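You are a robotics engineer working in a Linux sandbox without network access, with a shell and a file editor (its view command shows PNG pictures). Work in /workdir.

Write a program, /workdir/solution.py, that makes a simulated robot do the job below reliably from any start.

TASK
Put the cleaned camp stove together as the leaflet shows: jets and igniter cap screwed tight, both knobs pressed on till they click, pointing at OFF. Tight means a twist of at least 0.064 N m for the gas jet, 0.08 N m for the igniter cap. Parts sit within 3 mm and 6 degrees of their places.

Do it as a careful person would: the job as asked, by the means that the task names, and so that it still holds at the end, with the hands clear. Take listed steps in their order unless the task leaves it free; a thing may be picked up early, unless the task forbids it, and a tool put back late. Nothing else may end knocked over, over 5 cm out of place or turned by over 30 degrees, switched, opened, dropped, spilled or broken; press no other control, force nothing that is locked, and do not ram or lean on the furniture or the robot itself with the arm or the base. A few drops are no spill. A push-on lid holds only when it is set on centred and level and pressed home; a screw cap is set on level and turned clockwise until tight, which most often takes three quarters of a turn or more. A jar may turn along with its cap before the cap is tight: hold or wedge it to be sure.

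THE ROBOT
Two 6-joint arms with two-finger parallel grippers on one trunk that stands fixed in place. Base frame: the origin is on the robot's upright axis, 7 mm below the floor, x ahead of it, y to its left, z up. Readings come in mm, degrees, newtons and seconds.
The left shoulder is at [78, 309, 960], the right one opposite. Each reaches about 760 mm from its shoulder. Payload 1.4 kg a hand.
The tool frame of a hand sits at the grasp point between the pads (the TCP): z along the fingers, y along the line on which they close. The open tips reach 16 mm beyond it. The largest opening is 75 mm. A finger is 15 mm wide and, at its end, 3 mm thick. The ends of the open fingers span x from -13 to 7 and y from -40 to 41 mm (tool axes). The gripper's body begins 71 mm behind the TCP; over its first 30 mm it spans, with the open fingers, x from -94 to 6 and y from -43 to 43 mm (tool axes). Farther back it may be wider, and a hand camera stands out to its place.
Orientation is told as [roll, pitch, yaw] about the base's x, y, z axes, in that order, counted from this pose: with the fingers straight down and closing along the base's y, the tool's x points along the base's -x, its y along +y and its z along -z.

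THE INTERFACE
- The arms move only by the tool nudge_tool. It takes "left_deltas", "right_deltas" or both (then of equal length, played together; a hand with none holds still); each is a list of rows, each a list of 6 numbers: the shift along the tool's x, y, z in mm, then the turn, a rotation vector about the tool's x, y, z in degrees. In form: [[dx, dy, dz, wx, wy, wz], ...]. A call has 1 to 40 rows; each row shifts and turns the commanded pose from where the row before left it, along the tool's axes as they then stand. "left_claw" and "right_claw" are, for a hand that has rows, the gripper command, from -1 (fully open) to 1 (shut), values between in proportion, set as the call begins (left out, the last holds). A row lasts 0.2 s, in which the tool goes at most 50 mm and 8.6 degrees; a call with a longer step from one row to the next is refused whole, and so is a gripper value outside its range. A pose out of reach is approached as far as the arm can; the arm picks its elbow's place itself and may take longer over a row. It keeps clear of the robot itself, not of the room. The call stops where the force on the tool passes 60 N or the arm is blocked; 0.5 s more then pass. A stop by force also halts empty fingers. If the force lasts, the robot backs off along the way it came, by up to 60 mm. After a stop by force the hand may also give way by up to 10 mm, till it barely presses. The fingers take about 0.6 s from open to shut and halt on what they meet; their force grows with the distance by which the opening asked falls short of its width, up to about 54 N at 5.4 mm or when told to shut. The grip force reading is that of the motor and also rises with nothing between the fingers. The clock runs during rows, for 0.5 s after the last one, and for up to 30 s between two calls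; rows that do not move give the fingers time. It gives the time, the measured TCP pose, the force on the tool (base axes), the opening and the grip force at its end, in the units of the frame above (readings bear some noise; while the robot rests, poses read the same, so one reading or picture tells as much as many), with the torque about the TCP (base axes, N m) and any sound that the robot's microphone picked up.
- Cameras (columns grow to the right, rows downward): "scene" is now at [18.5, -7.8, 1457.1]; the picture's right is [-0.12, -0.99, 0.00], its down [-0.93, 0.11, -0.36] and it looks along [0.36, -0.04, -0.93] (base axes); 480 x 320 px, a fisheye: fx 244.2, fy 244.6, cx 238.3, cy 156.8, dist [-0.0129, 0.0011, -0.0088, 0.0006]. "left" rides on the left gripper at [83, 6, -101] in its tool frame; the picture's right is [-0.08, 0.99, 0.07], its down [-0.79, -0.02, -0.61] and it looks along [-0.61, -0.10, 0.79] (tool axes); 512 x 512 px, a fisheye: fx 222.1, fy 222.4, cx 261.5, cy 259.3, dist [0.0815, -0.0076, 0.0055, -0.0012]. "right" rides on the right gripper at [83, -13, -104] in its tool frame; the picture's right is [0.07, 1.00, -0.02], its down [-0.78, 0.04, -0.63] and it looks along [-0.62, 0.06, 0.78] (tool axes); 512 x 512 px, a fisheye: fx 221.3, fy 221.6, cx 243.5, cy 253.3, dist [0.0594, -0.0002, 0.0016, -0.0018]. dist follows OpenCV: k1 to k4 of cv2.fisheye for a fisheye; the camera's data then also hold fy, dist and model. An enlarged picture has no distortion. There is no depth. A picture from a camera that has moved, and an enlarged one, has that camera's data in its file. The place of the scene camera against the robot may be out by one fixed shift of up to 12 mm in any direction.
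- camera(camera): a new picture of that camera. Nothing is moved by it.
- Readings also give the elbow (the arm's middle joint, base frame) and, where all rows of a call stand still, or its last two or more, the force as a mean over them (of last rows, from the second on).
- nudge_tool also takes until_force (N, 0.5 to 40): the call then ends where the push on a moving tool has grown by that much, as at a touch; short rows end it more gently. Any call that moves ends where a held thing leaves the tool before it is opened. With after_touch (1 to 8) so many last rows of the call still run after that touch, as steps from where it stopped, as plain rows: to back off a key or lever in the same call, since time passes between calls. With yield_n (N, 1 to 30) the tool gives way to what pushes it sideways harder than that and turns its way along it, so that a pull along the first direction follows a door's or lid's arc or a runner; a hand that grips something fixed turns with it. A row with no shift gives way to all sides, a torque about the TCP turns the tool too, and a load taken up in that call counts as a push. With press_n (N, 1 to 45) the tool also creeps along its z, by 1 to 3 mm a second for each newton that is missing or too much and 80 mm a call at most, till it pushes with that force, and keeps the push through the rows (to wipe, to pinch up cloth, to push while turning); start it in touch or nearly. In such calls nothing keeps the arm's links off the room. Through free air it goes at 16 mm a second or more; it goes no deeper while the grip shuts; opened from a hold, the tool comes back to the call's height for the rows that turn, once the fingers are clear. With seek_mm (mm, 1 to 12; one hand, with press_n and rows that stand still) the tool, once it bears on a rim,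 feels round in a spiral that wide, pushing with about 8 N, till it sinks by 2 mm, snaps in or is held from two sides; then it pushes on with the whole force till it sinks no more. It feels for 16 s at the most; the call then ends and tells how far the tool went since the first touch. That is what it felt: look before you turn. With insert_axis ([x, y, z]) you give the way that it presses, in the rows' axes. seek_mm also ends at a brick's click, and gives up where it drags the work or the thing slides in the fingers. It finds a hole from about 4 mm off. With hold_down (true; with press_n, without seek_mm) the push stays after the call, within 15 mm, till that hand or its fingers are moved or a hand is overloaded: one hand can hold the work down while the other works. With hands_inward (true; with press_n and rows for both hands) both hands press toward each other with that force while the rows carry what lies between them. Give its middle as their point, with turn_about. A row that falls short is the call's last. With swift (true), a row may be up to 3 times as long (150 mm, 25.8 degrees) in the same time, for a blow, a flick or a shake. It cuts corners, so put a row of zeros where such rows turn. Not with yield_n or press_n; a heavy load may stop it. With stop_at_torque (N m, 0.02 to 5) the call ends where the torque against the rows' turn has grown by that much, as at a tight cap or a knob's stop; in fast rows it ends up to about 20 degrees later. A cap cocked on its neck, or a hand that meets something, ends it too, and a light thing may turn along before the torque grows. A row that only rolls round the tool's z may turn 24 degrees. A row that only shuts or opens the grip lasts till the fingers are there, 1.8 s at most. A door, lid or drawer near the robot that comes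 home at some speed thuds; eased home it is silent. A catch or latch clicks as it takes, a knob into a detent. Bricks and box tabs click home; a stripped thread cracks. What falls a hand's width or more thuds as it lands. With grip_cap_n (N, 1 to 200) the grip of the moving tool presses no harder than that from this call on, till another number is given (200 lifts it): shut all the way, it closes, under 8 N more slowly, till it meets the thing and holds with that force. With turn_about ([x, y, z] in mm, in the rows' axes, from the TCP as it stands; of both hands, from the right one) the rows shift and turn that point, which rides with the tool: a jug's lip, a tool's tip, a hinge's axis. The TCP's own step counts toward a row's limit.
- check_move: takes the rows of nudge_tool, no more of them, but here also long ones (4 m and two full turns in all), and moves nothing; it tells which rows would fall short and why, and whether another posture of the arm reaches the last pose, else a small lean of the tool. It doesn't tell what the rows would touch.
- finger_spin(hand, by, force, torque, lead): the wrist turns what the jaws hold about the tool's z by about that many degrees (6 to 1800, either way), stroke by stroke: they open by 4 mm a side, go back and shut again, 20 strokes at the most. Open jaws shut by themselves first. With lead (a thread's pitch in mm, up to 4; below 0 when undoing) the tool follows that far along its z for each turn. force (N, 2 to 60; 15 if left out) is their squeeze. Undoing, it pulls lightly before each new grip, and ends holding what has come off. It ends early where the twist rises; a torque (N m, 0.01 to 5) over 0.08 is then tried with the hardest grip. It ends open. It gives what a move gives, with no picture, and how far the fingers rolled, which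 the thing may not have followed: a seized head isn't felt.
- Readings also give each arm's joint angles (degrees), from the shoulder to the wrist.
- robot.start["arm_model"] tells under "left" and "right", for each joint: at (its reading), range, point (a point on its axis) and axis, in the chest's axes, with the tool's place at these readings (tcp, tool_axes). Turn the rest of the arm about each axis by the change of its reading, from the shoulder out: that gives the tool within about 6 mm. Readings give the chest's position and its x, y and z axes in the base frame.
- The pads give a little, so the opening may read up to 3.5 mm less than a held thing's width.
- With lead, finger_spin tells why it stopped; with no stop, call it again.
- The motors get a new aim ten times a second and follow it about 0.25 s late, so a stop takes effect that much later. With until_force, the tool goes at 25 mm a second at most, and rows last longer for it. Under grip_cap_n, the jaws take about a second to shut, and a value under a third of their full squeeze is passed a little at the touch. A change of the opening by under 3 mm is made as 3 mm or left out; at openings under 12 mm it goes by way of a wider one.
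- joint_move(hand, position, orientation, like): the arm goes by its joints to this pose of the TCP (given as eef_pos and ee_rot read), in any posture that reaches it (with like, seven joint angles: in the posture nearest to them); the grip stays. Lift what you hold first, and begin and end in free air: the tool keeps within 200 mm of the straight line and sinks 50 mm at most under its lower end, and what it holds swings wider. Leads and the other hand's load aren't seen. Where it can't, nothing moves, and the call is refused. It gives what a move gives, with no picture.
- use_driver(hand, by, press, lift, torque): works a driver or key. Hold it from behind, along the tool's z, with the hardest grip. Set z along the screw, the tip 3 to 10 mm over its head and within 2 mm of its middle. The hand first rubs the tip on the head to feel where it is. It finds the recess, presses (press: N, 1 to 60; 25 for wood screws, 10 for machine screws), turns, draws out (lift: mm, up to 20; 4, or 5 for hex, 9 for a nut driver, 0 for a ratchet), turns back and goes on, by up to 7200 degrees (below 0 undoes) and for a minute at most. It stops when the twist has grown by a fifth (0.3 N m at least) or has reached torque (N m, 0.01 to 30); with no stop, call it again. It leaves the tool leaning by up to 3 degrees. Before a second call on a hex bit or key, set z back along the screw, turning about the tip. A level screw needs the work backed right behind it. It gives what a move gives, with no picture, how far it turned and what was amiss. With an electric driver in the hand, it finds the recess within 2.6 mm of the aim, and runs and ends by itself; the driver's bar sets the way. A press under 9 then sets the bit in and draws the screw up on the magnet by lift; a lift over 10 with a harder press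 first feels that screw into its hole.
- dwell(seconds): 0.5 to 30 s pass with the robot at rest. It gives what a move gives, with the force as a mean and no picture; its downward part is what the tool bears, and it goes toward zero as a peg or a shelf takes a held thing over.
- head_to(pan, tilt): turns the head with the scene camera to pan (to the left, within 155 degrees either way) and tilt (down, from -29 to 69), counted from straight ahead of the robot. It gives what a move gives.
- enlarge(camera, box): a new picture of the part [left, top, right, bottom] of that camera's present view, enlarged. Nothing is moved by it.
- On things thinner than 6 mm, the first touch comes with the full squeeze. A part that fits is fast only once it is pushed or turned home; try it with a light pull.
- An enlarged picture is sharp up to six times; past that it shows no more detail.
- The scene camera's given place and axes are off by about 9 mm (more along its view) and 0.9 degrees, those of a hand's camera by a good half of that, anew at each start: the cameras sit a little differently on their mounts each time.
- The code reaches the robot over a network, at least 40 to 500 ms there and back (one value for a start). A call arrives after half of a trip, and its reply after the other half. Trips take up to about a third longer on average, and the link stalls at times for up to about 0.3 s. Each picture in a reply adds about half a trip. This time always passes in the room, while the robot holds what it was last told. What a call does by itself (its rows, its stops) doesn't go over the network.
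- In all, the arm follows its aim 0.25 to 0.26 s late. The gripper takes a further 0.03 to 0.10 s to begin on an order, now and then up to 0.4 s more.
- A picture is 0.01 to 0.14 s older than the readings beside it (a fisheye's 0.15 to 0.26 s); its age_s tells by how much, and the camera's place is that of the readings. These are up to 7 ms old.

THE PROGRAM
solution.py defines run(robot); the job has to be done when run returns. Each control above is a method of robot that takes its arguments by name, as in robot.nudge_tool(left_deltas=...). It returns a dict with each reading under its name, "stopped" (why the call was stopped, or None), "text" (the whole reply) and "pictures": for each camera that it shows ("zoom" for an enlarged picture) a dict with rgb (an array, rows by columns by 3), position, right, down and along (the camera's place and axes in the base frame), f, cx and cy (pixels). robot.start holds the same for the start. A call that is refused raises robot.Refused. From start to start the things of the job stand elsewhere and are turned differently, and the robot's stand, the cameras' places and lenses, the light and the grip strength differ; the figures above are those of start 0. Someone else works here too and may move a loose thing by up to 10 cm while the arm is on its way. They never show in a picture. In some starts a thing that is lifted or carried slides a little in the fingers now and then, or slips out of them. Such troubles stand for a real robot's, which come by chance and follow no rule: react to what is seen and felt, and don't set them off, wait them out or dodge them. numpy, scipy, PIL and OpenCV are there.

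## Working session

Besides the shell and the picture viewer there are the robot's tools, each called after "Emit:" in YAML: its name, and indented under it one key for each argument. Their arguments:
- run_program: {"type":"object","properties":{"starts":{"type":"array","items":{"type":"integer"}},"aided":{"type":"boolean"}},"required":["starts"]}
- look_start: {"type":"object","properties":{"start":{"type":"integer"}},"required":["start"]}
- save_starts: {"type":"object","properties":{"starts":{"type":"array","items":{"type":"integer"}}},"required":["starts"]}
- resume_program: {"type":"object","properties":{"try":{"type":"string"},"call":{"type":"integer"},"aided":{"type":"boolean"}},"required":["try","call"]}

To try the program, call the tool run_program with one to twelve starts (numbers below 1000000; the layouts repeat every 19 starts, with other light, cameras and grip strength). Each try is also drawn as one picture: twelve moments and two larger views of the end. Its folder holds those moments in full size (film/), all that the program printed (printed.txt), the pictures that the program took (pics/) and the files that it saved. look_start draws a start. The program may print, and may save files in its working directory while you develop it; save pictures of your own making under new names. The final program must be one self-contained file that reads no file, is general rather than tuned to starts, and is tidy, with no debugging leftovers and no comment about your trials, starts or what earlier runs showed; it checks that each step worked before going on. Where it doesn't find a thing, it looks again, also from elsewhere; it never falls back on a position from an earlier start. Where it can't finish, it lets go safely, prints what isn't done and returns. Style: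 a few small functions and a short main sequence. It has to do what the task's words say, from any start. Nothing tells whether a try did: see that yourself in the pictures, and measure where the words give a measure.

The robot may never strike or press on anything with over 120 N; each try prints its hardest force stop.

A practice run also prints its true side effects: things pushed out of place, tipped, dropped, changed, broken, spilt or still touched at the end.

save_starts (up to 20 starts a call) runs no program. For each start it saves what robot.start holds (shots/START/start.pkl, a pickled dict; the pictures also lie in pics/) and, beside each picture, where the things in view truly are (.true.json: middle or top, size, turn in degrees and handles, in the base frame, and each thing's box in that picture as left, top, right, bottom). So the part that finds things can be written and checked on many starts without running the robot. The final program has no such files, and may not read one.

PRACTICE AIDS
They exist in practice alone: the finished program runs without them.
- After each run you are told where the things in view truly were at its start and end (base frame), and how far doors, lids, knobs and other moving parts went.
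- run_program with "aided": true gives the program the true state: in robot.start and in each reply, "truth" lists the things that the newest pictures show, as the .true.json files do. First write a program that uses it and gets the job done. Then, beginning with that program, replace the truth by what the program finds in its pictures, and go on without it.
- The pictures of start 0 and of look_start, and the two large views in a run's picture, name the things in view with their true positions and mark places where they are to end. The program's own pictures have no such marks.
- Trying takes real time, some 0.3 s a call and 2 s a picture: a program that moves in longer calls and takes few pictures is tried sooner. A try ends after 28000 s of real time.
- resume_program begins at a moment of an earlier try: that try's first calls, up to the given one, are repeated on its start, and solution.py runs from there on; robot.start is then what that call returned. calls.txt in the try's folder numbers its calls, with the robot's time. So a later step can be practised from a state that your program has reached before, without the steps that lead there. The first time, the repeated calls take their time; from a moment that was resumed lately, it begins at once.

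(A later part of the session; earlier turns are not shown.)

Emit:
run_program:
  starts: [48,42,47,55,29,61,21,15,9,76,59,72]
  aided: true

```text
start 48: the program ran to its end; ended at 1566 s after 711 calls; force stops 0; side effects: none; picture: runs/039_start48/film.png
truly, at the start (base frame, mm): camp stove middle [624.0, -59.0, 793.0], turned 1.0 degrees; small burner head middle [514.0, 254.0, 771.0], turned -8.0 degrees; small flame ring middle [432.0, 335.0, 771.0], turned 110.0 degrees; small burner cap middle [451.0, 270.0, 768.0], turned 175.0 degrees; pan support middle [650.0, 238.0, 787.0], turned -117.0 degrees; large burner head middle [572.0, -327.0, 771.0], turned -2.0 degrees; large flame ring middle [485.0, -314.0, 771.0], turned 71.0 degrees; large burner cap middle [496.0, -394.0, 768.0], turned -122.0 degrees; pan support middle [685.0, -337.0, 787.0], turned -12.0 degrees; gas jet middle [535.0, 189.0, 768.0], turned 22.0 degrees; gas knob middle [453.0, 175.0, 774.0], turned 49.0 degrees; gas knob middle [470.0, -237.0, 774.0], turned -153.0 degrees; igniter cap middle [515.0, 321.0, 770.0], turned 138.0 degrees; beige parts tray middle [574.0, 255.0, 762.0], turned -92.0 degrees
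truly, at the end (base frame, mm): camp stove middle [622.0, -55.0, 793.0], turned 6.0 degrees; small burner head middle [542.0, -41.0, 816.0], turned 6.0 degrees; small flame ring middle [538.0, -45.0, 830.0], turned 108.0 degrees; small burner cap middle [538.0, -46.0, 843.0], turned 153.0 degrees; pan support middle [538.0, -46.0, 832.0], turned -84.0 degrees; large burner head middle [704.0, -26.0, 816.0], turned 7.0 degrees; large flame ring middle [701.0, -29.0, 830.0], turned 99.0 degrees; large burner cap middle [701.0, -30.0, 843.0], turned -84.0 degrees; pan support middle [701.0, -29.0, 832.0], turned 6.0 degrees; gas knob middle [549.0, -151.0, 819.0], turned 6.0 degrees; gas knob middle [713.0, -134.0, 819.0], turned 6.0 degrees; igniter cap middle [631.0, -142.0, 815.0], turned -162.0 degrees; beige parts tray middle [574.0, 255.0, 762.0], turned -92.0 degrees; beige parts tray middle [600.0, -332.0, 762.0], turned -91.0 degrees

start 42: the program ran to its end; ended at 1272 s after 730 calls; force stops 0; side effects: none; picture: runs/039_start42/film.png
truly, at the start (base frame, mm): camp stove middle [538.0, 92.0, 789.0], turned 1.0 degrees; small burner head middle [464.0, 335.0, 767.0], turned 14.0 degrees; small flame ring middle [369.0, 429.0, 767.0], turned -147.0 degrees; small burner cap middle [402.0, 323.0, 764.0], turned 111.0 degrees; pan support middle [610.0, 326.0, 783.0], turned -84.0 degrees; large burner head middle [503.0, -223.0, 767.0], turned 14.0 degrees; large flame ring middle [421.0, -315.0, 767.0], turned -117.0 degrees; large burner cap middle [386.0, -238.0, 764.0], turned 162.0 degrees; pan support middle [608.0, -243.0, 783.0], turned -9.0 degrees; gas jet middle [461.0, 257.0, 764.0], turned 114.0 degrees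; gas knob middle [369.0, 282.0, 770.0], turned -91.0 degrees; gas jet middle [462.0, -152.0, 764.0], turned -42.0 degrees; gas knob middle [409.0, -184.0, 770.0], turned -26.0 degrees; igniter cap middle [485.0, 429.0, 766.0], turned 13.0 degrees; beige parts tray middle [512.0, 362.0, 758.0], turned -87.0 degrees; beige parts tray middle [530.0, -247.0, 758.0], turned -86.0 degrees
truly, at the end (base frame, mm): camp stove middle [512.0, 88.0, 789.0], turned 2.0 degrees; small burner head middle [433.0, 108.0, 812.0], turned 3.0 degrees; small flame ring middle [430.0, 104.0, 826.0], turned -138.0 degrees; small burner cap middle [431.0, 103.0, 839.0], turned 101.0 degrees; pan support middle [593.0, 109.0, 828.0], turned -88.0 degrees; large burner head middle [596.0, 112.0, 812.0], turned 2.0 degrees; large flame ring middle [593.0, 110.0, 826.0], turned -2.0 degrees; large burner cap middle [593.0, 110.0, 839.0], turned -141.0 degrees; pan support middle [430.0, 103.0, 828.0], turned 2.0 degrees; gas knob middle [597.0, 3.0, 815.0], turned -1.0 degrees; gas knob middle [433.0, -2.0, 815.0], turned 3.0 degrees; igniter cap middle [515.0, 0.0, 811.0], turned -19.0 degrees; beige parts tray middle [512.0, 362.0, 758.0], turned -87.0 degrees; beige parts tray middle [530.0, -247.0, 758.0], turned -86.0 degrees

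start 47: the program ran to its end; ended at 1340 s after 605 calls; force stops 0; side effects: none; picture: runs/039_start47/film.png
truly, at the start (base frame, mm): camp stove middle [537.0, 55.0, 789.0], turned 179.0 degrees; small burner head middle [493.0, 328.0, 766.0], turned 19.0 degrees; small flame ring middle [431.0, 342.0, 767.0], turned 164.0 degrees; small burner cap middle [403.0, 422.0, 763.0], turned -68.0 degrees; pan support middle [628.0, 325.0, 783.0], turned 89.0 degrees; large burner head middle [467.0, -224.0, 766.0], turned 89.0 degrees; large flame ring middle [392.0, -266.0, 767.0], turned -159.0 degrees; large burner cap middle [396.0, -186.0, 763.0], turned 6.0 degrees; pan support middle [613.0, -244.0, 783.0], turned 58.0 degrees; gas jet middle [514.0, 271.0, 764.0], turned 7.0 degrees; gas knob middle [399.0, 276.0, 769.0], turned -123.0 degrees; gas jet middle [480.0, -153.0, 764.0], turned 116.0 degrees; gas knob middle [409.0, -119.0, 769.0], turned 106.0 degrees; igniter cap middle [513.0, 423.0, 766.0], turned -70.0 degrees; beige parts tray middle [529.0, -239.0, 758.0], turned -101.0 degrees; beige parts tray middle [540.0, 362.0, 758.0], turned -91.0 degrees
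truly, at the end (base frame, mm): camp stove middle [533.0, 55.0, 789.0], turned 179.0 degrees; small burner head middle [610.0, 30.0, 811.0], turned 178.0 degrees; small flame ring middle [615.0, 34.0, 826.0], turned -178.0 degrees; small burner cap middle [616.0, 33.0, 838.0], turned -89.0 degrees; pan support middle [615.0, 34.0, 828.0], turned 89.0 degrees; large burner head middle [447.0, 35.0, 811.0], turned 179.0 degrees; large flame ring middle [450.0, 38.0, 826.0], turned -117.0 degrees; large burner cap middle [449.0, 38.0, 838.0], turned 48.0 degrees; pan support middle [449.0, 37.0, 828.0], turned 89.0 degrees; gas knob middle [617.0, 140.0, 814.0], turned 176.0 degrees; gas knob middle [453.0, 144.0, 814.0], turned 178.0 degrees; igniter cap middle [535.0, 142.0, 811.0], turned -129.0 degrees; beige parts tray middle [540.0, 362.0, 758.0], turned -91.0 degrees; beige parts tray middle [528.0, -239.0, 758.0], turned -101.0 degrees
truly, parts that move: mash mill crank turns from 0 (shut) to 360 (open) degrees: -0 at the start, -0 to -0 on the way, -0 at the end

start 55: the program ran to its end; ended at 972 s after 525 calls; force stops 0; side effects: none; picture: runs/039_start55/film.png
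truly, at the start (base frame, mm): camp stove middle [579.0, 29.0, 791.0], turned -93.0 degrees; small burner head middle [546.0, 335.0, 769.0], turned -11.0 degrees; small flame ring middle [477.0, 323.0, 769.0], turned -175.0 degrees; small burner cap middle [475.0, 420.0, 766.0], turned -26.0 degrees; pan support middle [673.0, 307.0, 785.0], turned 173.0 degrees; large burner head middle [518.0, -271.0, 769.0], turned 132.0 degrees; large flame ring middle [445.0, -340.0, 769.0], turned 108.0 degrees; large burner cap middle [423.0, -266.0, 766.0], turned 89.0 degrees; pan support middle [646.0, -261.0, 785.0], turned -22.0 degrees; gas knob middle [465.0, 270.0, 772.0], turned 50.0 degrees; gas jet middle [524.0, -160.0, 766.0], turned -150.0 degrees; gas knob middle [451.0, -169.0, 772.0], turned -160.0 degrees; igniter cap middle [569.0, 432.0, 768.0], turned 169.0 degrees; beige parts tray middle [560.0, -276.0, 760.0], turned -93.0 degrees; beige parts tray middle [604.0, 338.0, 760.0], turned -95.0 degrees
truly, at the end (base frame, mm): camp stove middle [577.0, 30.0, 791.0], turned -93.0 degrees; small burner head middle [603.0, 106.0, 814.0], turned -93.0 degrees; small flame ring middle [600.0, 110.0, 828.0], turned 126.0 degrees; small burner cap middle [600.0, 109.0, 841.0], turned -54.0 degrees; pan support middle [599.0, 111.0, 830.0], turned 177.0 degrees; large burner head middle [594.0, -56.0, 814.0], turned -93.0 degrees; large flame ring middle [591.0, -53.0, 828.0], turned 148.0 degrees; large burner cap middle [592.0, -53.0, 841.0], turned 115.0 degrees; pan support middle [591.0, -54.0, 830.0], turned -3.0 degrees; gas knob middle [494.0, 116.0, 817.0], turned -94.0 degrees; gas knob middle [486.0, -48.0, 817.0], turned -93.0 degrees; igniter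 cap middle [490.0, 34.0, 813.0], turned -179.0 degrees; beige parts tray middle [560.0, -276.0, 760.0], turned -93.0 degrees; beige parts tray middle [604.0, 338.0, 760.0], turned -95.0 degrees

start 29: the program ran to its end; ended at 1468 s after 771 calls; force stops 0; side effects: none; picture: runs/039_start29/film.png
truly, at the start (base frame, mm): camp stove middle [624.0, -59.0, 793.0], turned 1.0 degrees; small burner head middle [514.0, 254.0, 771.0], turned -8.0 degrees; small flame ring middle [432.0, 335.0, 771.0], turned 110.0 degrees; small burner cap middle [451.0, 270.0, 768.0], turned 175.0 degrees; pan support middle [650.0, 238.0, 787.0], turned -117.0 degrees; large burner head middle [572.0, -327.0, 771.0], turned -2.0 degrees; large flame ring middle [485.0, -314.0, 771.0], turned 71.0 degrees; large burner cap middle [496.0, -394.0, 768.0], turned -122.0 degrees; pan support middle [685.0, -337.0, 787.0], turned -12.0 degrees; gas jet middle [535.0, 189.0, 768.0], turned 22.0 degrees; gas knob middle [453.0, 175.0, 774.0], turned 49.0 degrees; gas knob middle [470.0, -237.0, 774.0], turned -153.0 degrees; igniter cap middle [515.0, 321.0, 770.0], turned 138.0 degrees; beige parts tray middle [574.0, 255.0, 762.0], turned -92.0 degrees; beige parts tray middle [600.0, -332.0, 762.0], turned -91.0 degrees
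truly, at the end (base frame, mm): camp stove middle [627.0, -55.0, 793.0], turned 4.0 degrees; small burner head middle [547.0, -39.0, 816.0], turned 4.0 degrees; small flame ring middle [543.0, -43.0, 830.0], turned 131.0 degrees; small burner cap middle [543.0, -43.0, 843.0], turned 151.0 degrees; pan support middle [543.0, -42.0, 832.0], turned -86.0 degrees; large burner head middle [710.0, -28.0, 816.0], turned 4.0 degrees; large flame ring middle [707.0, -32.0, 830.0], turned 97.0 degrees; large burner cap middle [706.0, -31.0, 843.0], turned -84.0 degrees; pan support middle [707.0, -32.0, 832.0], turned 4.0 degrees; gas knob middle [551.0, -148.0, 819.0], turned 4.0 degrees; gas knob middle [714.0, -137.0, 819.0], turned 3.0 degrees; igniter cap middle [632.0, -142.0, 815.0], turned -169.0 degrees; beige parts tray middle [600.0, -332.0, 762.0], turned -91.0 degrees; beige parts tray middle [574.0, 255.0, 762.0], turned -92.0 degrees

start 61: the program ran to its end; ended at 1307 s after 658 calls; force stops 0; side effects: none; picture: runs/039_start61/film.png
truly, at the start (base frame, mm): camp stove middle [538.0, 92.0, 789.0], turned 1.0 degrees; small burner head middle [464.0, 336.0, 767.0], turned 14.0 degrees; small flame ring middle [369.0, 429.0, 767.0], turned -147.0 degrees; small burner cap middle [402.0, 323.0, 764.0], turned 111.0 degrees; pan support middle [610.0, 326.0, 783.0], turned -84.0 degrees; large burner head middle [503.0, -223.0, 767.0], turned 14.0 degrees; large flame ring middle [421.0, -314.0, 767.0], turned -117.0 degrees; large burner cap middle [386.0, -238.0, 764.0], turned 162.0 degrees; pan support middle [608.0, -243.0, 783.0], turned -9.0 degrees; gas jet middle [461.0, 257.0, 764.0], turned 114.0 degrees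; gas knob middle [368.0, 282.0, 770.0], turned -91.0 degrees; gas jet middle [462.0, -152.0, 764.0], turned -42.0 degrees; gas knob middle [409.0, -183.0, 770.0], turned -26.0 degrees; igniter cap middle [484.0, 429.0, 766.0], turned 13.0 degrees; beige parts tray middle [512.0, 362.0, 758.0], turned -87.0 degrees; beige parts tray middle [530.0, -247.0, 758.0], turned -86.0 degrees
truly, at the end (base frame, mm): camp stove middle [516.0, 93.0, 789.0], turned 3.0 degrees; small burner head middle [437.0, 111.0, 812.0], turned 3.0 degrees; small flame ring middle [433.0, 106.0, 826.0], turned -138.0 degrees; small burner cap middle [433.0, 107.0, 839.0], turned 102.0 degrees; pan support middle [598.0, 116.0, 828.0], turned -86.0 degrees; large burner head middle [600.0, 119.0, 812.0], turned 3.0 degrees; large flame ring middle [597.0, 116.0, 826.0], turned 2.0 degrees; large burner cap middle [596.0, 116.0, 839.0], turned -140.0 degrees; pan support middle [433.0, 106.0, 828.0], turned 4.0 degrees; gas knob middle [603.0, 10.0, 815.0], turned 5.0 degrees; gas knob middle [439.0, 1.0, 815.0], turned 2.0 degrees; igniter cap middle [521.0, 5.0, 811.0], turned -5.0 degrees; beige parts tray middle [512.0, 362.0, 758.0], turned -87.0 degrees; beige parts tray middle [530.0, -247.0, 758.0], turned -86.0 degrees

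start 21: the program ran to its end; ended at 1565 s after 759 calls; force stops 0; side effects: none; picture: runs/039_start21/film.png
truly, at the start (base frame, mm): camp stove middle [641.0, -65.0, 781.0], turned -162.0 degrees; small burner head middle [584.0, 240.0, 759.0], turned 65.0 degrees; small flame ring middle [514.0, 200.0, 759.0], turned -112.0 degrees; small burner cap middle [504.0, 296.0, 756.0], turned -90.0 degrees; pan support middle [717.0, 229.0, 775.0], turned 98.0 degrees; large burner head middle [558.0, -351.0, 759.0], turned -29.0 degrees; large flame ring middle [479.0, -447.0, 759.0], turned 29.0 degrees; large burner cap middle [480.0, -373.0, 756.0], turned -5.0 degrees; pan support middle [696.0, -362.0, 775.0], turned -85.0 degrees; gas jet middle [595.0, 141.0, 756.0], turned -27.0 degrees; gas knob middle [518.0, 134.0, 762.0], turned -89.0 degrees; gas jet middle [542.0, -277.0, 756.0], turned -20.0 degrees; gas knob middle [479.0, -265.0, 762.0], turned -165.0 degrees; igniter cap middle [552.0, 295.0, 758.0], turned -57.0 degrees; beige parts tray middle [609.0, -364.0, 750.0], turned -88.0 degrees
truly, at the end (base frame, mm): camp stove middle [656.0, -60.0, 781.0], turned -169.0 degrees; small burner head middle [736.0, -68.0, 804.0], turned -169.0 degrees; small flame ring middle [739.0, -63.0, 818.0], turned -166.0 degrees; small burner cap middle [740.0, -62.0, 831.0], turned 165.0 degrees; pan support middle [578.0, -93.0, 820.0], turned 11.0 degrees; large burner head middle [576.0, -98.0, 804.0], turned -169.0 degrees; large flame ring middle [578.0, -95.0, 818.0], turned 109.0 degrees; large burner cap middle [578.0, -95.0, 831.0], turned 35.0 degrees; pan support middle [739.0, -63.0, 820.0], turned -79.0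 degrees; gas knob middle [719.0, 42.0, 807.0], turned -171.0 degrees; gas knob middle [558.0, 10.0, 807.0], turned -169.0 degrees; igniter cap middle [639.0, 26.0, 803.0], turned -83.0 degrees; beige parts tray middle [609.0, -364.0, 750.0], turned -88.0 degrees

start 15: the program ran to its end; ended at 1369 s after 743 calls; force stops 0; side effects: none; picture: runs/039_start15/film.png
truly, at the start (base frame, mm): camp stove middle [613.0, -76.0, 781.0], turned -177.0 degrees; small burner head middle [548.0, 233.0, 758.0], turned 50.0 degrees; small flame ring middle [462.0, 311.0, 759.0], turned 96.0 degrees; small burner cap middle [488.0, 199.0, 756.0], turned 91.0 degrees; pan support middle [688.0, 232.0, 775.0], turned -161.0 degrees; large burner head middle [526.0, -345.0, 758.0], turned -129.0 degrees; large flame ring middle [431.0, -343.0, 759.0], turned -172.0 degrees; large burner cap middle [460.0, -415.0, 756.0], turned -52.0 degrees; pan support middle [650.0, -343.0, 775.0], turned -108.0 degrees; gas knob middle [492.0, 130.0, 761.0], turned 49.0 degrees; gas jet middle [512.0, -288.0, 756.0], turned 105.0 degrees; gas knob middle [432.0, -275.0, 761.0], turned -113.0 degrees; igniter cap middle [581.0, 289.0, 758.0], turned -100.0 degrees
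truly, at the end (base frame, mm): camp stove middle [619.0, -79.0, 781.0], turned 178.0 degrees; small burner head middle [695.0, -103.0, 803.0], turned 179.0 degrees; small flame ring middle [699.0, -99.0, 818.0], turned 113.0 degrees; small burner cap middle [700.0, -99.0, 831.0], turned 53.0 degrees; pan support middle [535.0, -94.0, 820.0], turned 178.0 degrees; large burner head middle [533.0, -91.0, 803.0], turned 76.0 degrees; large flame ring middle [536.0, -95.0, 818.0], turned -136.0 degrees; large burner cap middle [536.0, -95.0, 831.0], turned -9.0 degrees; pan support middle [699.0, -100.0, 820.0], turned -92.0 degrees; gas knob middle [703.0, 6.0, 807.0], turned 176.0 degrees; gas knob middle [539.0, 11.0, 807.0], turned 178.0 degrees; igniter cap middle [621.0, 9.0, 803.0], turned -140.0 degrees; beige parts tray middle [574.0, -358.0, 750.0], turned -93.0 degrees

start 9: the program ran to its end; ended at 1237 s after 581 calls; force stops 0; side effects: none; picture: runs/039_start9/film.png
truly, at the start (base frame, mm): camp stove middle [537.0, 55.0, 789.0], turned 179.0 degrees; small burner head middle [493.0, 328.0, 766.0], turned 19.0 degrees; small flame ring middle [431.0, 342.0, 767.0], turned 164.0 degrees; small burner cap middle [403.0, 422.0, 763.0], turned -68.0 degrees; pan support middle [628.0, 325.0, 783.0], turned 89.0 degrees; large burner head middle [467.0, -224.0, 766.0], turned 89.0 degrees; large flame ring middle [392.0, -266.0, 767.0], turned -159.0 degrees; large burner cap middle [396.0, -186.0, 763.0], turned 6.0 degrees; pan support middle [613.0, -244.0, 783.0], turned 58.0 degrees; gas jet middle [514.0, 271.0, 764.0], turned 7.0 degrees; gas knob middle [399.0, 276.0, 769.0], turned -123.0 degrees; gas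 jet middle [480.0, -153.0, 764.0], turned 116.0 degrees; gas knob middle [409.0, -119.0, 769.0], turned 106.0 degrees; igniter cap middle [513.0, 423.0, 766.0], turned -70.0 degrees; beige parts tray middle [529.0, -238.0, 758.0], turned -101.0 degrees; beige parts tray middle [540.0, 362.0, 758.0], turned -91.0 degrees
truly, at the end (base frame, mm): camp stove middle [537.0, 55.0, 789.0], turned 179.0 degrees; small burner head middle [615.0, 30.0, 811.0], turned 178.0 degrees; small flame ring middle [618.0, 34.0, 826.0], turned -176.0 degrees; small burner cap middle [618.0, 34.0, 838.0], turned -66.0 degrees; pan support middle [619.0, 35.0, 828.0], turned 89.0 degrees; large burner head middle [452.0, 34.0, 811.0], turned 178.0 degrees; large flame ring middle [455.0, 37.0, 826.0], turned -128.0 degrees; large burner cap middle [454.0, 38.0, 838.0], turned 48.0 degrees; pan support middle [454.0, 37.0, 828.0], turned 89.0 degrees; gas knob middle [621.0, 140.0, 814.0], turned 178.0 degrees; gas knob middle [457.0, 144.0, 814.0], turned 179.0 degrees; igniter cap middle [539.0, 142.0, 811.0], turned -131.0 degrees; beige parts tray middle [540.0, 362.0, 758.0], turned -91.0 degrees; beige parts tray middle [530.0, -240.0, 758.0], turned -101.0 degrees
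truly, parts that move: mash mill crank turns from 0 (shut) to 360 (open) degrees: -0 at the start, -0 to -0 on the way, -0 at the end

start 76: the program ran to its end; ended at 1032 s after 515 calls; force stops 0; side effects: none; picture: runs/039_start76/film.png
truly, at the start (base frame, mm): camp stove middle [572.0, -49.0, 795.0], turned 13.0 degrees; small burner head middle [567.0, 199.0, 772.0], turned -14.0 degrees; small flame ring middle [473.0, 224.0, 773.0], turned 39.0 degrees; small burner cap middle [457.0, 306.0, 770.0], turned 98.0 degrees; pan support middle [689.0, 214.0, 789.0], turned 104.0 degrees; large burner head middle [528.0, -342.0, 772.0], turned 40.0 degrees; large flame ring middle [444.0, -347.0, 773.0], turned -77.0 degrees; large burner cap middle [418.0, -458.0, 770.0], turned 165.0 degrees; pan support middle [657.0, -346.0, 789.0], turned -174.0 degrees; gas jet middle [535.0, 154.0, 770.0], turned -117.0 degrees; gas knob middle [458.0, 129.0, 775.0], turned -42.0 degrees; gas knob middle [419.0, -276.0, 775.0], turned 147.0 degrees; igniter cap middle [532.0, 295.0, 772.0], turned -23.0 degrees; beige parts tray middle [560.0, -370.0, 764.0], turned -92.0 degrees; beige parts tray middle [594.0, 232.0, 764.0], turned -85.0 degrees
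truly, at the end (base frame, mm): camp stove middle [537.0, -49.0, 795.0], turned 13.0 degrees; small burner head middle [455.0, -45.0, 817.0], turned 14.0 degrees; small flame ring middle [452.0, -49.0, 832.0], turned -32.0 degrees; small burner cap middle [457.0, 306.0, 770.0], turned 98.0 degrees; pan support middle [689.0, 214.0, 789.0], turned 104.0 degrees; large burner head middle [615.0, -9.0, 817.0], turned 11.0 degrees; large flame ring middle [613.0, -13.0, 832.0], turned -19.0 degrees; large burner cap middle [418.0, -460.0, 770.0], turned 166.0 degrees; pan support middle [657.0, -347.0, 789.0], turned -174.0 degrees; gas knob middle [458.0, 129.0, 775.0], turned -42.0 degrees; gas knob middle [419.0, -278.0, 775.0], turned 147.0 degrees; igniter cap middle [532.0, 295.0, 772.0], turned -23.0 degrees; beige parts tray middle [560.0, -371.0, 764.0], turned -91.0 degrees
Stopped because the fingers do not get round the large burner cap. Not put on: small burner cap, large burner cap, small pan support, large pan support, igniter cap, small gas knob, large gas knob.

start 59: the program ran to its end; ended at 865 s after 537 calls; force stops 0; side effects: none; picture: runs/039_start59/film.png
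truly, at the start (base frame, mm): camp stove middle [641.0, -65.0, 781.0], turned -162.0 degrees; small burner head middle [584.0, 240.0, 759.0], turned 65.0 degrees; small flame ring middle [514.0, 200.0, 759.0], turned -112.0 degrees; small burner cap middle [504.0, 296.0, 756.0], turned -90.0 degrees; pan support middle [717.0, 229.0, 775.0], turned 98.0 degrees; large burner head middle [558.0, -351.0, 759.0], turned -29.0 degrees; large flame ring middle [479.0, -447.0, 759.0], turned 29.0 degrees; large burner cap middle [480.0, -373.0, 756.0], turned -5.0 degrees; pan support middle [696.0, -362.0, 775.0], turned -85.0 degrees; gas knob middle [518.0, 134.0, 762.0], turned -89.0 degrees; gas jet middle [542.0, -277.0, 756.0], turned -20.0 degrees; gas knob middle [479.0, -265.0, 762.0], turned -165.0 degrees; igniter cap middle [552.0, 295.0, 758.0], turned -57.0 degrees
truly, at the end (base frame, mm): camp stove middle [561.0, -27.0, 781.0], turned 169.0 degrees; small burner head middle [633.0, -63.0, 804.0], turned 169.0 degrees; small flame ring middle [517.0, 213.0, 759.0], turned -115.0 degrees; small burner cap middle [510.0, 310.0, 756.0], turned -93.0 degrees; pan support middle [722.0, 234.0, 775.0], turned 96.0 degrees; large burner head middle [473.0, -32.0, 804.0], turned 169.0 degrees; large flame ring middle [479.0, -447.0, 759.0], turned 29.0 degrees; large burner cap middle [480.0, -373.0, 756.0], turned -5.0 degrees; pan support middle [696.0, -362.0, 775.0], turned -85.0 degrees; gas jet middle [477.0, -29.0, 805.0], turned -43.0 degrees; gas knob middle [518.0, 147.0, 762.0], turned -91.0 degrees; gas knob middle [479.0, -265.0, 762.0], turned -165.0 degrees; igniter cap middle [559.0, 307.0, 758.0], turned -59.0 degrees; beige parts tray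 middle [609.0, -364.0, 750.0], turned -88.0 degrees
Stopped because no grasp brings the small flame ring to its place. Not put on: small flame ring, large flame ring, small burner cap, large burner cap, small pan support, large pan support, igniter cap, small gas knob, large gas knob.

start 72: the program ran to its end; ended at 1475 s after 795 calls; force stops 0; side effects: none; picture: runs/039_start72/film.png
truly, at the start (base frame, mm): camp stove middle [613.0, -76.0, 781.0], turned -177.0 degrees; small burner head middle [548.0, 233.0, 758.0], turned 50.0 degrees; small flame ring middle [462.0, 311.0, 759.0], turned 96.0 degrees; small burner cap middle [488.0, 199.0, 756.0], turned 91.0 degrees; pan support middle [688.0, 232.0, 775.0], turned -161.0 degrees; large burner head middle [526.0, -345.0, 758.0], turned -129.0 degrees; large flame ring middle [431.0, -343.0, 759.0], turned -172.0 degrees; large burner cap middle [460.0, -415.0, 756.0], turned -52.0 degrees; pan support middle [650.0, -343.0, 775.0], turned -108.0 degrees; gas knob middle [492.0, 131.0, 761.0], turned 49.0 degrees; gas jet middle [512.0, -288.0, 756.0], turned 105.0 degrees; gas knob middle [432.0, -275.0, 761.0], turned -113.0 degrees; igniter cap middle [580.0, 289.0, 758.0], turned -100.0 degrees; beige parts tray middle [574.0, -358.0, 750.0], turned -92.0 degrees
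truly, at the end (base frame, mm): camp stove middle [615.0, -77.0, 781.0], turned 177.0 degrees; small burner head middle [692.0, -103.0, 803.0], turned 175.0 degrees; small flame ring middle [695.0, -100.0, 818.0], turned -6.0 degrees; small burner cap middle [695.0, -100.0, 831.0], turned -9.0 degrees; pan support middle [532.0, -90.0, 820.0], turned 177.0 degrees; large burner head middle [529.0, -93.0, 803.0], turned 177.0 degrees; large flame ring middle [532.0, -90.0, 818.0], turned -144.0 degrees; large burner cap middle [532.0, -89.0, 831.0], turned -16.0 degrees; pan support middle [695.0, -100.0, 820.0], turned -93.0 degrees; gas knob middle [702.0, 6.0, 807.0], turned 177.0 degrees; gas knob middle [539.0, 15.0, 807.0], turned 176.0 degrees; igniter cap middle [620.0, 10.0, 803.0], turned -138.0 degrees; beige parts tray middle [574.0, -358.0, 750.0], turned -93.0 degrees
```

```bash
cd /workdir; cat dev/S2 dev/R dev/M; dev/S2 039; dev/T 039
```

```text
#!/bin/bash
# S2 run-prefix : troubles only
for d in /workdir/runs/$1*; do echo == $(basename $d) "hovers $(grep -c hover $d/log.txt) stopovers $(grep -c STOPOVER $d/log.txt)"; grep "TROUBLE\|TEXT\|REFUSED" $d/log.txt | grep -v "heard: snap$" | sed 's/  */ /g; s/; the commanded pose is now the measured one//; s/ TEXT nudge_tool//; s/ t[0-9]*\]/]/; s/ hand out of reach, approached as far as the arm can//' | cut -c1-140; done
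#!/bin/bash
# R run from to : log lines between calls
awk -F'[][ ]' -v a=$2 -v b=$3 '$2>=a && $2<=b' runs/$1/log.txt | sed 's/  */ /g; s/\[ /[/g; s/ \]/]/g' | cut -c1-${4:-200}
#!/bin/bash
# M run cols size n_i ...
r=$1; c=$2; s=$3; shift 3; f=""; for k in "$@"; do n=${k%_*}; i=0; [[ $k == *_* ]] && i=${k#*_}; f="$f runs/$r/dbg/$(printf %04d $n)_$i.jpg"; done; python3 dev/mont.py /tmp/m.png $c $s $f
== 039_start15 hovers 21 stopovers 6
== 039_start21 hovers 16 stopovers 5
== 039_start29 hovers 26 stopovers 3
[327] stopped in row 6 (left hand): the held thing left the tool
[328] TROUBLE stopped in row 6 (left hand): the held thing left the tool
[570] TROUBLE the large gas knob is not where it was expected
== 039_start42 hovers 15 stopovers 4
[118] TROUBLE the large gas jet is not where it was expected
[198] stopped in row 5 (left hand): the held thing left the tool
[275] stopped in row 3 (right hand): the held thing left the tool
[658] TROUBLE the large gas knob sits badly
== 039_start47 hovers 14 stopovers 2
== 039_start48 hovers 16 stopovers 2
[606] TROUBLE the small gas knob sits badly
[628] heard: pop
== 039_start55 hovers 13 stopovers 2
== 039_start59 hovers 4 stopovers 2
[144] stopped in row 12 (right hand): the held thing left the tool
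[238] TROUBLE the small gas jet does not get tight
[360] TROUBLE no grasp brings the small burner head to its place
[464] TROUBLE no grasp brings the small flame ring to its place
[483] TROUBLE no grasp brings the small flame ring to its place
[501] TROUBLE no grasp brings the small flame ring to its place
[519] TROUBLE no grasp brings the small flame ring to its place
[537] TROUBLE no grasp brings the small flame ring to its place
== 039_start61 hovers 16 stopovers 4
[481] TROUBLE the igniter cap is not where it was expected
== 039_start72 hovers 17 stopovers 5
[409] TROUBLE the large flame ring is not where it was expected
== 039_start76 hovers 6 stopovers 5
[372] TROUBLE the fingers do not get round the large burner cap
[407] TROUBLE the fingers do not get round the large burner cap
[442] TROUBLE the fingers do not get round the large burner cap
[477] TROUBLE the fingers do not get round the large burner cap
[512] TROUBLE the fingers do not get round the large burner cap
== 039_start9 hovers 17 stopovers 2
[290] TROUBLE the small burner cap is not where it was expected
039_start15 -1 0 -1 
039_start21 0 0 0 
039_start29 1 1 0 
039_start42 1 0 0 
039_start47 0 0 -1 
039_start48 0 0 0 
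039_start55 0 0 1 
039_start59 0 0 
039_start61 1 0 0 
039_start72 0 0 -1 
039_start76 0 0 
039_start9 0 0 0 
```

```bash
cd /workdir; dev/R 039_start76 335 375 220; echo; grep -n "large burner head" runs/039_start15/log.txt | cut -c1-220
```

```text
[337 t756] fit#148 trace_part 0.66 [-0.14 1.31 0.06 0.46 0.3 0.]
[337 t756] seen small flame ring [-0.3 3.9 2.2 0. 0.6] to go [-0.59 3.41 2.89]
[339 t758] fit#149 trace_part 0.65 [0.13 0.7 0.07 0.43 0.17 -0.01]
[339 t758] seen small flame ring [-0.1 4.6 2.3 0. 0.5] to go [-0.61 2.86 0.6]
[341 t761] fit#150 trace_part 0.65 [0.32 0.21 0.05 0.45 0.21 -0.]
[341 t761] seen small flame ring [0.2 4.8 2.3 0. 0.5] to go [-0.94 1.06 -0.78]
[344 t765] fit#151 trace_part 0.67 [-0.09 -0.57 0. -0.18 0. 0.01]
[344 t765] held 44.5 [0.2 1.1 3.9 0. 1.] rose [-3.53 -2.9 23.89]
[345 t768] stage [0. -0. 0.] [3.69 0.58 6.71]
[346 t772] stage [-0. 0. -0.] [2.11 1.93 3.32]
[348 t772] fit#152 attempt 0.53 [-1.52 -3.37 -3.15 -0.22 0.04 -0.04]
[348 t772] fit#153 attempt 0.53 [-1.52 -3.39 -3.17 -0.23 0.04 -0.04]
[348 t772] fit#154 attempt 0.55 [0.01 0.02 0.05 -0.21 0.04 -0.01]
[348 t772] fit#155 trace_part 0.66 [0.29 0.48 0.28 -0.18 -0.22 -0.02]
[348 t772] hover gap [-0.2 1.8 19.7 0.5 -0.1 -0.2] true [-0.4 2.8 19.3 -45.] sc [0.55 0.66]
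[351 t780] fit#156 attempt 0.56 [-0.34 1.05 -1.35 -0.05 0.19 0.04]
[351 t780] fit#157 attempt 0.56 [-0.33 1.05 -1.36 -0.05 0.19 0.04]
[351 t780] fit#158 attempt 0.57 [-0.01 0.03 0.12 -0.01 0.16 -0.]
[351 t780] fit#159 trace_part 0.65 [0.18 -0.23 -0.58 -0.11 0. -0.01]
[351 t780] lowered gap [-0.8 0.4 -1. 0. 0.2 0.2] true [-0.8 0.8 -0.7 -45.] sc [0.57 0.65] F [-1.7 3.8 3.5] M [-0.05 0. -0.02] lag [-0.09 1.32 0.72 1.01 0.31 -0.03] open 44.5 ff 53.3
[355 t790] fit#160 attempt 0.58 [0.53 -0.75 1.86 -0.22 0.03 -0.]
[355 t790] fit#161 attempt 0.58 [0.54 -0.75 1.86 -0.22 0.03 -0.]
[355 t790] fit#162 attempt 0.58 [-0.02 0. 0. -0.22 0.02 0.01]
[355 t790] fit#163 trace_part 0.64 [-0.81 0.64 -0.59 0.5 0.25 -0.01]
[355 t790] LEFT small flame ring gap [-0.6 0.8 -0.6 0.5 0.1 -0.] true [-0.8 0.8 -0.7 -45.] sc [0.58 0.64]
[355 t790] STATE 355
[355 t790] PLAN large burner cap right 15.8 13.3 [432. -449. 767. 0. 0. 59.] STOPOVER [458. -415. 767. 0. 0. -10.]
[357 t803] stage [-0. 0. -0.] [-0. 1.15 4.29]
[358 t807] stage [-0. 0. -0.] [-1.47 0.09 3.55]
[359 t807] fit#164 trace_part 0.74 [0.85 -1.29 4. -0.54 0.18 0.37]
[362 t811] fit#165 trace_part 0.68 [-0.61 -1.81 -0.4 -0.7 0.07 0.09]
[362 t811] seen large burner cap [-0. -3.4 3.3 0. 0.7] to go [-1.37 -0.72 -6.19]
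[364 t814] fit#166 trace_part 0.69 [-0.25 -0.56 -0.08 -0.75 0.12 0.09]
[364 t814] seen large burner cap [-0.3 -4. 3.2 0. 0.8] to go [-1.37 -1. -6.3]
[366 t817] fit#167 trace_part 0.69 [-0.11 -0.27 -0.41 -0.75 0.1 0.06]
[366 t817] seen large burner cap [-0.4 -3.2 2.8 0. 0.8] to go [-1.34 -1. -6.43]
[368 t820] fit#168 trace_part 0.69 [0.02 -0.1 -0.18 -0.74 0.11 0.07]
[368 t820] seen large burner cap [-0.4 -3.3 2.6 0. 0.7] to go [-1.34 -1.01 -6.45]
[370 t823] fit#169 trace_part 0.68 [0.4 -0.16 0.04 -0.72 0.13 0.07]
[370 t823] seen large burner cap [0. -3.5 2.7 0. 0.7] to go [-1.31 -1.04 -6.5]
[372 t827] fit#170 trace_part 0.68 [-0.4 -0.29 -0.45 -0.77 0.16 0.06]
[372 t827] seen large burner cap [-0.4 -3.8 2.2 0. 0.8] to go [-1.26 -1.06 -6.56]
[372 t827] TROUBLE the fingers do not get round the large burner cap

17:[13 t5] spot large burner head 1.37 [  0.6  -4.   -0.3 103.4   0. ]
73:[77 t112] again large burner head 0.61 [ 0.6 -3.8 -0.3 99.6  0. ]
244:[299 t566] PLAN large burner head right 5.6 5.4 [ 529. -358.  780.   -0.  -10.   30.] STOPOVER [ 499. -308.  780.   -0.  -10.  -60.]
249:[305 t588] seen large burner head [-0.3  1.7  0.1 96.   0.8] to go [-4.71 -0.47 -1.09]
251:[307 t590] seen large burner head [ -0.9  -0.2   0.3 102.9   0.7] to go [-2.94 -0.18  3.39]
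253:[309 t592] seen large burner head [ -1.6  -0.5   0.  106.5   0.7] to go [ 1.42 -0.99  3.31]
255:[311 t594] seen large burner head [ -0.6  -0.6   0.3 108.7   0.7] to go [-0.95 -0.87 -0.3 ]
261:[319 t610] PLAN large burner head right 2.4 2.4 [ 501. -311.  780.   -0.   -5.   70.] HOME [ 471. -102.  826.    0.   -5.    8.]
268:[325 t621] seen large burner head [ -2.1   2.3  -0.1 108.5   0.3] to go [-3.98 -3.71  0.4 ]
271:[327 t624] seen large burner head [ -1.8  -0.2  -0.1 106.4   0.3] to go [-1.4  -3.59  3.14]
274:[329 t627] seen large burner head [ -2.1  -0.4   0.  103.4   0.3] to go [ 0.57 -1.94 -1.8 ]
277:[331 t630] seen large burner head [ -2.1  -0.4   0.  102.3   0.3] to go [-2.9  -0.85 -1.97]
280:[333 t632] seen large burner head [-1.8 -0.2 -0.2 98.4  0.5] to go [ 0.24  0.04 -0.9 ]
299:[347 t657] LEFT large burner head gap [ 0.7 -0.6  0.4 -0.1 -0.7 -0.7] true [   0.1    0.3    0.  -102. ] sc [0.56 0.57]
```

```bash
cd /workdir; dev/R 039_start59 40 260 200 | grep -v "fit#.*\(calibrate\|find_\|mount\)\|stage\|again\|spot"
```

```text
[43 t80] PULL right [560.29 -105.93 810.54 -0. -25. 40.] [-84. 0. 0.]
[46 t86] fit#22 attempt 0.55 [-4.3 3.56 -2.36 0.17 0.26 0.25]
[46 t86] fit#23 attempt 0.55 [-4.29 3.57 -2.38 0.2 0.27 0.25]
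[46 t86] fit#24 attempt 0.55 [-0. -0. 0.02 0.18 0.26 -0.]
[50 t95] shove 4 [-15.15 3.06 3.66] F [5.3 0.6 -1.3] M [-0.11 -0.24 -0.15] lag [0.69 -0.71 0.67 3.98 -1.7 0.04] open 50.7 ff 54.7
[51 t96] shove 4.0 [-32.35 2.06 3.73] F [6.2 1. 0.2] M [-0.02 -0.04 0.] lag [0.59 -0.64 0.8 3.21 -1.47 -0.12] open 50.7 ff 54.8
[52 t98] shove 3.6 [-48.43 1.53 3.49] F [5.2 0.6 0.] M [-0.07 -0.04 -0.14] lag [0.64 -0.78 1.11 2.67 -1.39 -0.22] open 50.7 ff 55.1
[53 t99] shove 3.5 [-63.49 1.05 4.01] F [6.1 2.4 -1.5] M [-0.08 0.06 -0.13] lag [0.77 -0.56 0.84 2.88 -1.18 -0.12] open 50.7 ff 54.5
[54 t101] shove 3.5 [-78.57 1.47 4.02] F [5. 0.8 0.3] M [0.03 0.01 -0.08] lag [0.7 -0.71 1.23 2.41 -1.26 -0.11] open 50.7 ff 54.8
[55 t102] shove 3.5 [-86.03 1.88 3.91] F [4.2 0.7 1.4] M [0. 0.05 -0.11] lag [0.65 -0.68 1.17 2.52 -1.26 -0.06] open 50.7 ff 55.2
[63 t112] stove [np.float64(0.19), np.float64(0.7)]
[111 t172] STATE 111
[111 t172] PLAN small gas jet right 7.3 7.3 [533. -275. 771. -0. -40. 3.] HOME [628. -60. 820. -0. -40. 47.]
[114 t177] fit#59 trace_part 0.66 [-1.51 3.4 0.56 -0.37 -0.17 -0.02]
[117 t180] fit#60 trace_part 0.70 [-0.7 0.16 0.16 -0.2 -0.09 -0.]
[117 t180] seen small gas jet [-0.8 1.9 0.4 0. 0.2] to go [0.13 -0.31 1.22]
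[120 t183] fit#61 trace_part 0.70 [0.45 0.5 0.22 -0.04 -0.13 0.01]
[120 t183] held 12.6 [0.4 2.2 1.4 0. 0.7] rose [-4.12 0.26 26.94]
[124 t189] fit#62 attempt 0.56 [6.62 0.92 0.69 0.29 -0.43 0.15]
[124 t189] fit#63 attempt 0.56 [6.64 0.94 0.65 0.31 -0.44 0.15]
[124 t189] fit#64 attempt 0.56 [-0.01 -0.02 0.03 0.3 -0.43 0.01]
[124 t189] fit#65 trace_part 0.71 [-0.35 -0.05 -0.45 -0.06 -0.14 0.]
[124 t189] hover gap [7.7 -3.2 16.8 0.3 -0.8 0.] true [8.5 -2.4 16.8 -172.] sc [0.56 0.71]
[127 t195] fit#66 attempt 0.57 [0.52 -2.44 -0.83 0.32 -0.34 -0.3]
[127 t195] fit#67 attempt 0.57 [0.52 -2.42 -0.85 0.33 -0.35 -0.31]
[127 t195] fit#68 attempt 0.57 [-0. -0.01 0.02 0.32 -0.34 0.]
[127 t195] fit#69 trace_part 0.68 [-0.29 0.14 -0.08 0.06 -0.11 -0.]
[127 t195] lowered gap [-0.6 -0.5 2.9 0.1 0.3 -0.1] true [-0.1 0. 2.8 -172.] sc [0.57 0.68] F [2.5 0.8 3.] M [-0.03 0.09 -0.04] lag [-0.26 1.76 0.99 1.96 0.39 -0.2] open 12.6 ff 54.3
[128 t201] stroke 9 [637.46 -63.36 820.43 -0.24 -40.42 66.86] [633.26 -55.02 820.46 0.51 -40.26 -13.62]
[144 t248] TEXT nudge_tool stopped in row 12 (right hand): the held thing left the tool; the commanded pose is now the measured one
[160 t285] twist [0.03 -0.02 0.05 0.05] off [-1. -1. -1. -0. -2.] 21.8
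[163 t287] fit#70 attempt 0.23 [-0.9 -1.85 6.96 0.15 0.32 -1.57]
[163 t287] fit#71 attempt 0.27 [6.4 9.58 12.06 -1.11 0.55 -4.51]
[163 t287] fit#72 attempt 0.27 [-0.18 -0.74 0.04 0.32 0.09 -0.43]
[166 t292] fit#73 attempt 0.22 [4.1 -2.15 6.5 0.45 0.1 0.07]
[166 t292] fit#74 attempt 0.27 [13.61 24.56 9.37 -0.28 1.51 -4.49]
[166 t292] fit#75 attempt 0.26 [-0.16 0.17 -0.74 0.17 0.56 -0.77]
[169 t297] fit#76 attempt 0.22 [2.74 -1.95 6.4 0.48 0.15 -0.46]
[169 t297] fit#77 attempt 0.28 [8.47 23.7 9.08 -0.47 -0.11 -9.26]
[169 t297] fit#78 attempt 0.27 [0.03 -0.34 0.41 -0.5 0.02 -0.04]
[172 t302] fit#79 attempt 0.22 [2.66 -2.99 7.53 0.07 0.22 -0.56]
[172 t302] fit#80 attempt 0.27 [13.83 -9.29 7.6 2.31 2.46 8.18]
[172 t302] fit#81 attempt 0.26 [-0.73 -1.49 -1.97 0.76 0.45 -0.28]
[175 t307] fit#82 attempt 0.21 [1.8 -0.98 6.47 0.86 0.12 -0.6]
[175 t307] fit#83 attempt 0.27 [17.58 23.12 0.88 2.94 1.71 -4.16]
[175 t307] fit#84 attempt 0.24 [-1.31 -2.14 0.92 0.6 0.93 -0.52]
[178 t312] fit#85 attempt 0.23 [4.33 -2.92 6.73 0.25 0.32 -0.13]
[178 t312] fit#86 attempt 0.27 [3.5 21.28 10.65 -1.6 1.15 -0.11]
[178 t312] fit#87 attempt 0.26 [0.75 3.6 -1.48 -0.8 0.83 -0.81]
[181 t317] fit#88 attempt 0.22 [-0.85 -1.42 6.98 0.31 0.05 -1.35]
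[181 t317] fit#89 attempt 0.27 [7.17 13.77 11.7 0.68 0.54 -5.71]
[181 t317] fit#90 attempt 0.27 [0.49 2.5 -1.31 0.16 -0.11 -1.08]
[184 t322] fit#91 attempt 0.23 [-0.98 -1.1 6.88 0.55 0.13 -0.59]
[184 t322] fit#92 attempt 0.27 [8.64 21.12 10.06 0.09 -0.1 -8.73]
[184 t322] fit#93 attempt 0.27 [0.47 1.64 -0.58 -0.26 -0.28 -0.68]
[187 t327] fit#94 attempt 0.22 [2.67 -3.16 7.48 0.16 0.03 -0.52]
[187 t327] fit#95 attempt 0.26 [5.2 9.63 12.63 -1.27 0.45 -4.58]
[187 t327] fit#96 attempt 0.26 [-0.22 -1.15 -0.3 -0.06 -0.23 -0.42]
[190 t332] fit#97 attempt 0.22 [4.31 -3.16 6.85 0.4 0.36 0.49]
[190 t332] fit#98 attempt 0.26 [10.73 29.38 9.48 -1.57 2.14 2.98]
[190 t332] fit#99 attempt 0.27 [0.59 -0.52 3.26 -0.44 0.21 0.61]
[193 t337] fit#100 attempt 0.22 [2.42 -2.76 7.23 0.27 0.22 -0.63]
[193 t337] fit#101 attempt 0.26 [3.47 23.31 9.38 -0.59 0.09 -7.61]
[193 t337] fit#102 attempt 0.28 [1.47 6.34 -1.33 -0.48 0.07 0.1]
[196 t342] fit#103 attempt 0.21 [3.16 -2.9 7.1 0.2 0.28 -0.71]
[196 t342] fit#104 attempt 0.26 [11.07 14.23 11.06 -0.54 1.06 -2.95]
[196 t342] fit#105 attempt 0.26 [-0.05 0.67 -0.68 0.46 0.25 -0.47]
[199 t347] fit#106 attempt 0.22 [5.24 0.09 5.77 0.57 0.12 -0.76]
[199 t347] fit#107 attempt 0.27 [2.71 16.87 9.88 0.15 1.35 0.61]
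[199 t347] fit#108 attempt 0.26 [0.29 0.52 -0.48 0.31 0.93 -0.07]
[202 t352] fit#109 attempt 0.23 [4.7 -2.42 6.46 0.46 0.11 -0.2]
[202 t352] fit#110 attempt 0.29 [6.08 30.89 7.5 -0.53 0.4 -5.42]
[202 t352] fit#111 attempt 0.30 [0.8 0.82 5.58 -0.16 -0.78 1.2]
[205 t357] fit#112 attempt 0.22 [2.33 -2.28 7.67 0.08 0.3 -0.84]
[205 t357] fit#113 attempt 0.27 [-1.93 -5.48 14.77 -0.76 1.02 5.87]
[205 t357] fit#114 attempt 0.28 [0.08 -0.6 -1.95 -0.47 -0.28 0.15]
[208 t362] fit#115 attempt 0.22 [2.67 -2.38 6.98 0.29 0.29 -0.73]
[208 t362] fit#116 attempt 0.27 [1.27 12.85 9.83 1.51 -0.11 -3.38]
[208 t362] fit#117 attempt 0.25 [0.39 1.45 0.11 0.51 0.23 0.15]
[211 t367] fit#118 attempt 0.22 [5.39 -1.46 6.91 0.54 0.59 0.16]
[211 t367] fit#119 attempt 0.27 [1.96 17.53 9.33 0.68 -0.55 -7.57]
[211 t367] fit#120 attempt 0.27 [0.18 0.69 -0.12 0.58 -0.62 -0.02]
[214 t372] fit#121 attempt 0.23 [5.03 -3.27 7.06 0.42 0.3 0.24]
[214 t372] fit#122 attempt 0.27 [-2.19 -10.29 16.01 -1.07 1.33 7.28]
[214 t372] fit#123 attempt 0.28 [0.77 2.64 -2.83 -0.54 -0.14 -0.36]
[217 t377] fit#124 attempt 0.21 [3.29 -0.86 6.28 0.31 -0.11 -0.41]
[217 t377] fit#125 attempt 0.29 [-2.66 5.34 23.45 -5.15 -0.05 8.01]
[217 t377] fit#126 attempt 0.25 [3.49 -3.56 -0.59 -1.72 -0.54 1.15]
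[220 t382] fit#127 attempt 0.23 [2.38 -2.61 5.54 0.2 0.08 -0.33]
[220 t382] fit#128 attempt 0.29 [-0.2 14.24 10.53 -0.98 2.46 -15.21]
[220 t382] fit#129 attempt 0.28 [0.47 0.15 -2.45 -0.02 0.35 0.02]
[223 t386] fit#130 attempt 0.23 [3.22 -1.9 6.28 0.21 -0.37 -1.15]
[223 t386] fit#131 attempt 0.27 [-1.29 0.14 14.36 -0.08 0.64 -1.47]
[223 t386] fit#132 attempt 0.27 [-0.62 -1.21 0.12 0.36 0.22 -1.01]
[226 t391] fit#133 attempt 0.24 [3.87 -0.97 5.55 0.36 -0.3 -0.53]
[226 t391] fit#134 attempt 0.28 [0.63 11.38 8.43 0.71 1.04 -8.94]
[226 t391] fit#135 attempt 0.28 [-0.15 -0.84 -0.04 0.53 0.8 -0.32]
[229 t396] fit#136 attempt 0.22 [4.36 0.29 4.46 0.29 -0.55 -0.64]
[229 t396] fit#137 attempt 0.28 [0.19 11.14 7.8 0.69 1.01 -8.86]
[229 t396] fit#138 attempt 0.28 [-0.06 -0.91 -0.2 0.34 0.15 -1.13]
[232 t401] fit#139 attempt 0.23 [2.85 -0.38 5.03 0.33 -0.48 -1.17]
[232 t401] fit#140 attempt 0.30 [1.65 16.77 10.13 -0.69 1.53 -16.14]
[232 t401] fit#141 attempt 0.32 [0.88 2.67 -2.3 -0. 0.61 -0.97]
[235 t406] fit#142 attempt 0.23 [3.03 0.12 5.83 0.49 -0.08 -1.39]
[235 t406] fit#143 attempt 0.27 [-2.56 -2.39 15.09 -0.37 0.57 -2.94]
[235 t406] fit#144 attempt 0.26 [0.03 0.3 -0.65 0.39 0.13 -0.18]
[238 t411] fit#145 attempt 0.22 [2.61 -1.63 5.58 0.12 -0.32 -0.85]
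[238 t411] fit#146 attempt 0.27 [-0.17 10.81 8.69 0.62 1.32 -9.65]
[238 t411] fit#147 attempt 0.28 [-0.22 -1.34 -0.12 0.62 0.28 -0.87]
[238 t411] TROUBLE the small gas jet does not get tight
[245 t425] stove [np.float64(0.68), np.float64(0.23)]
```

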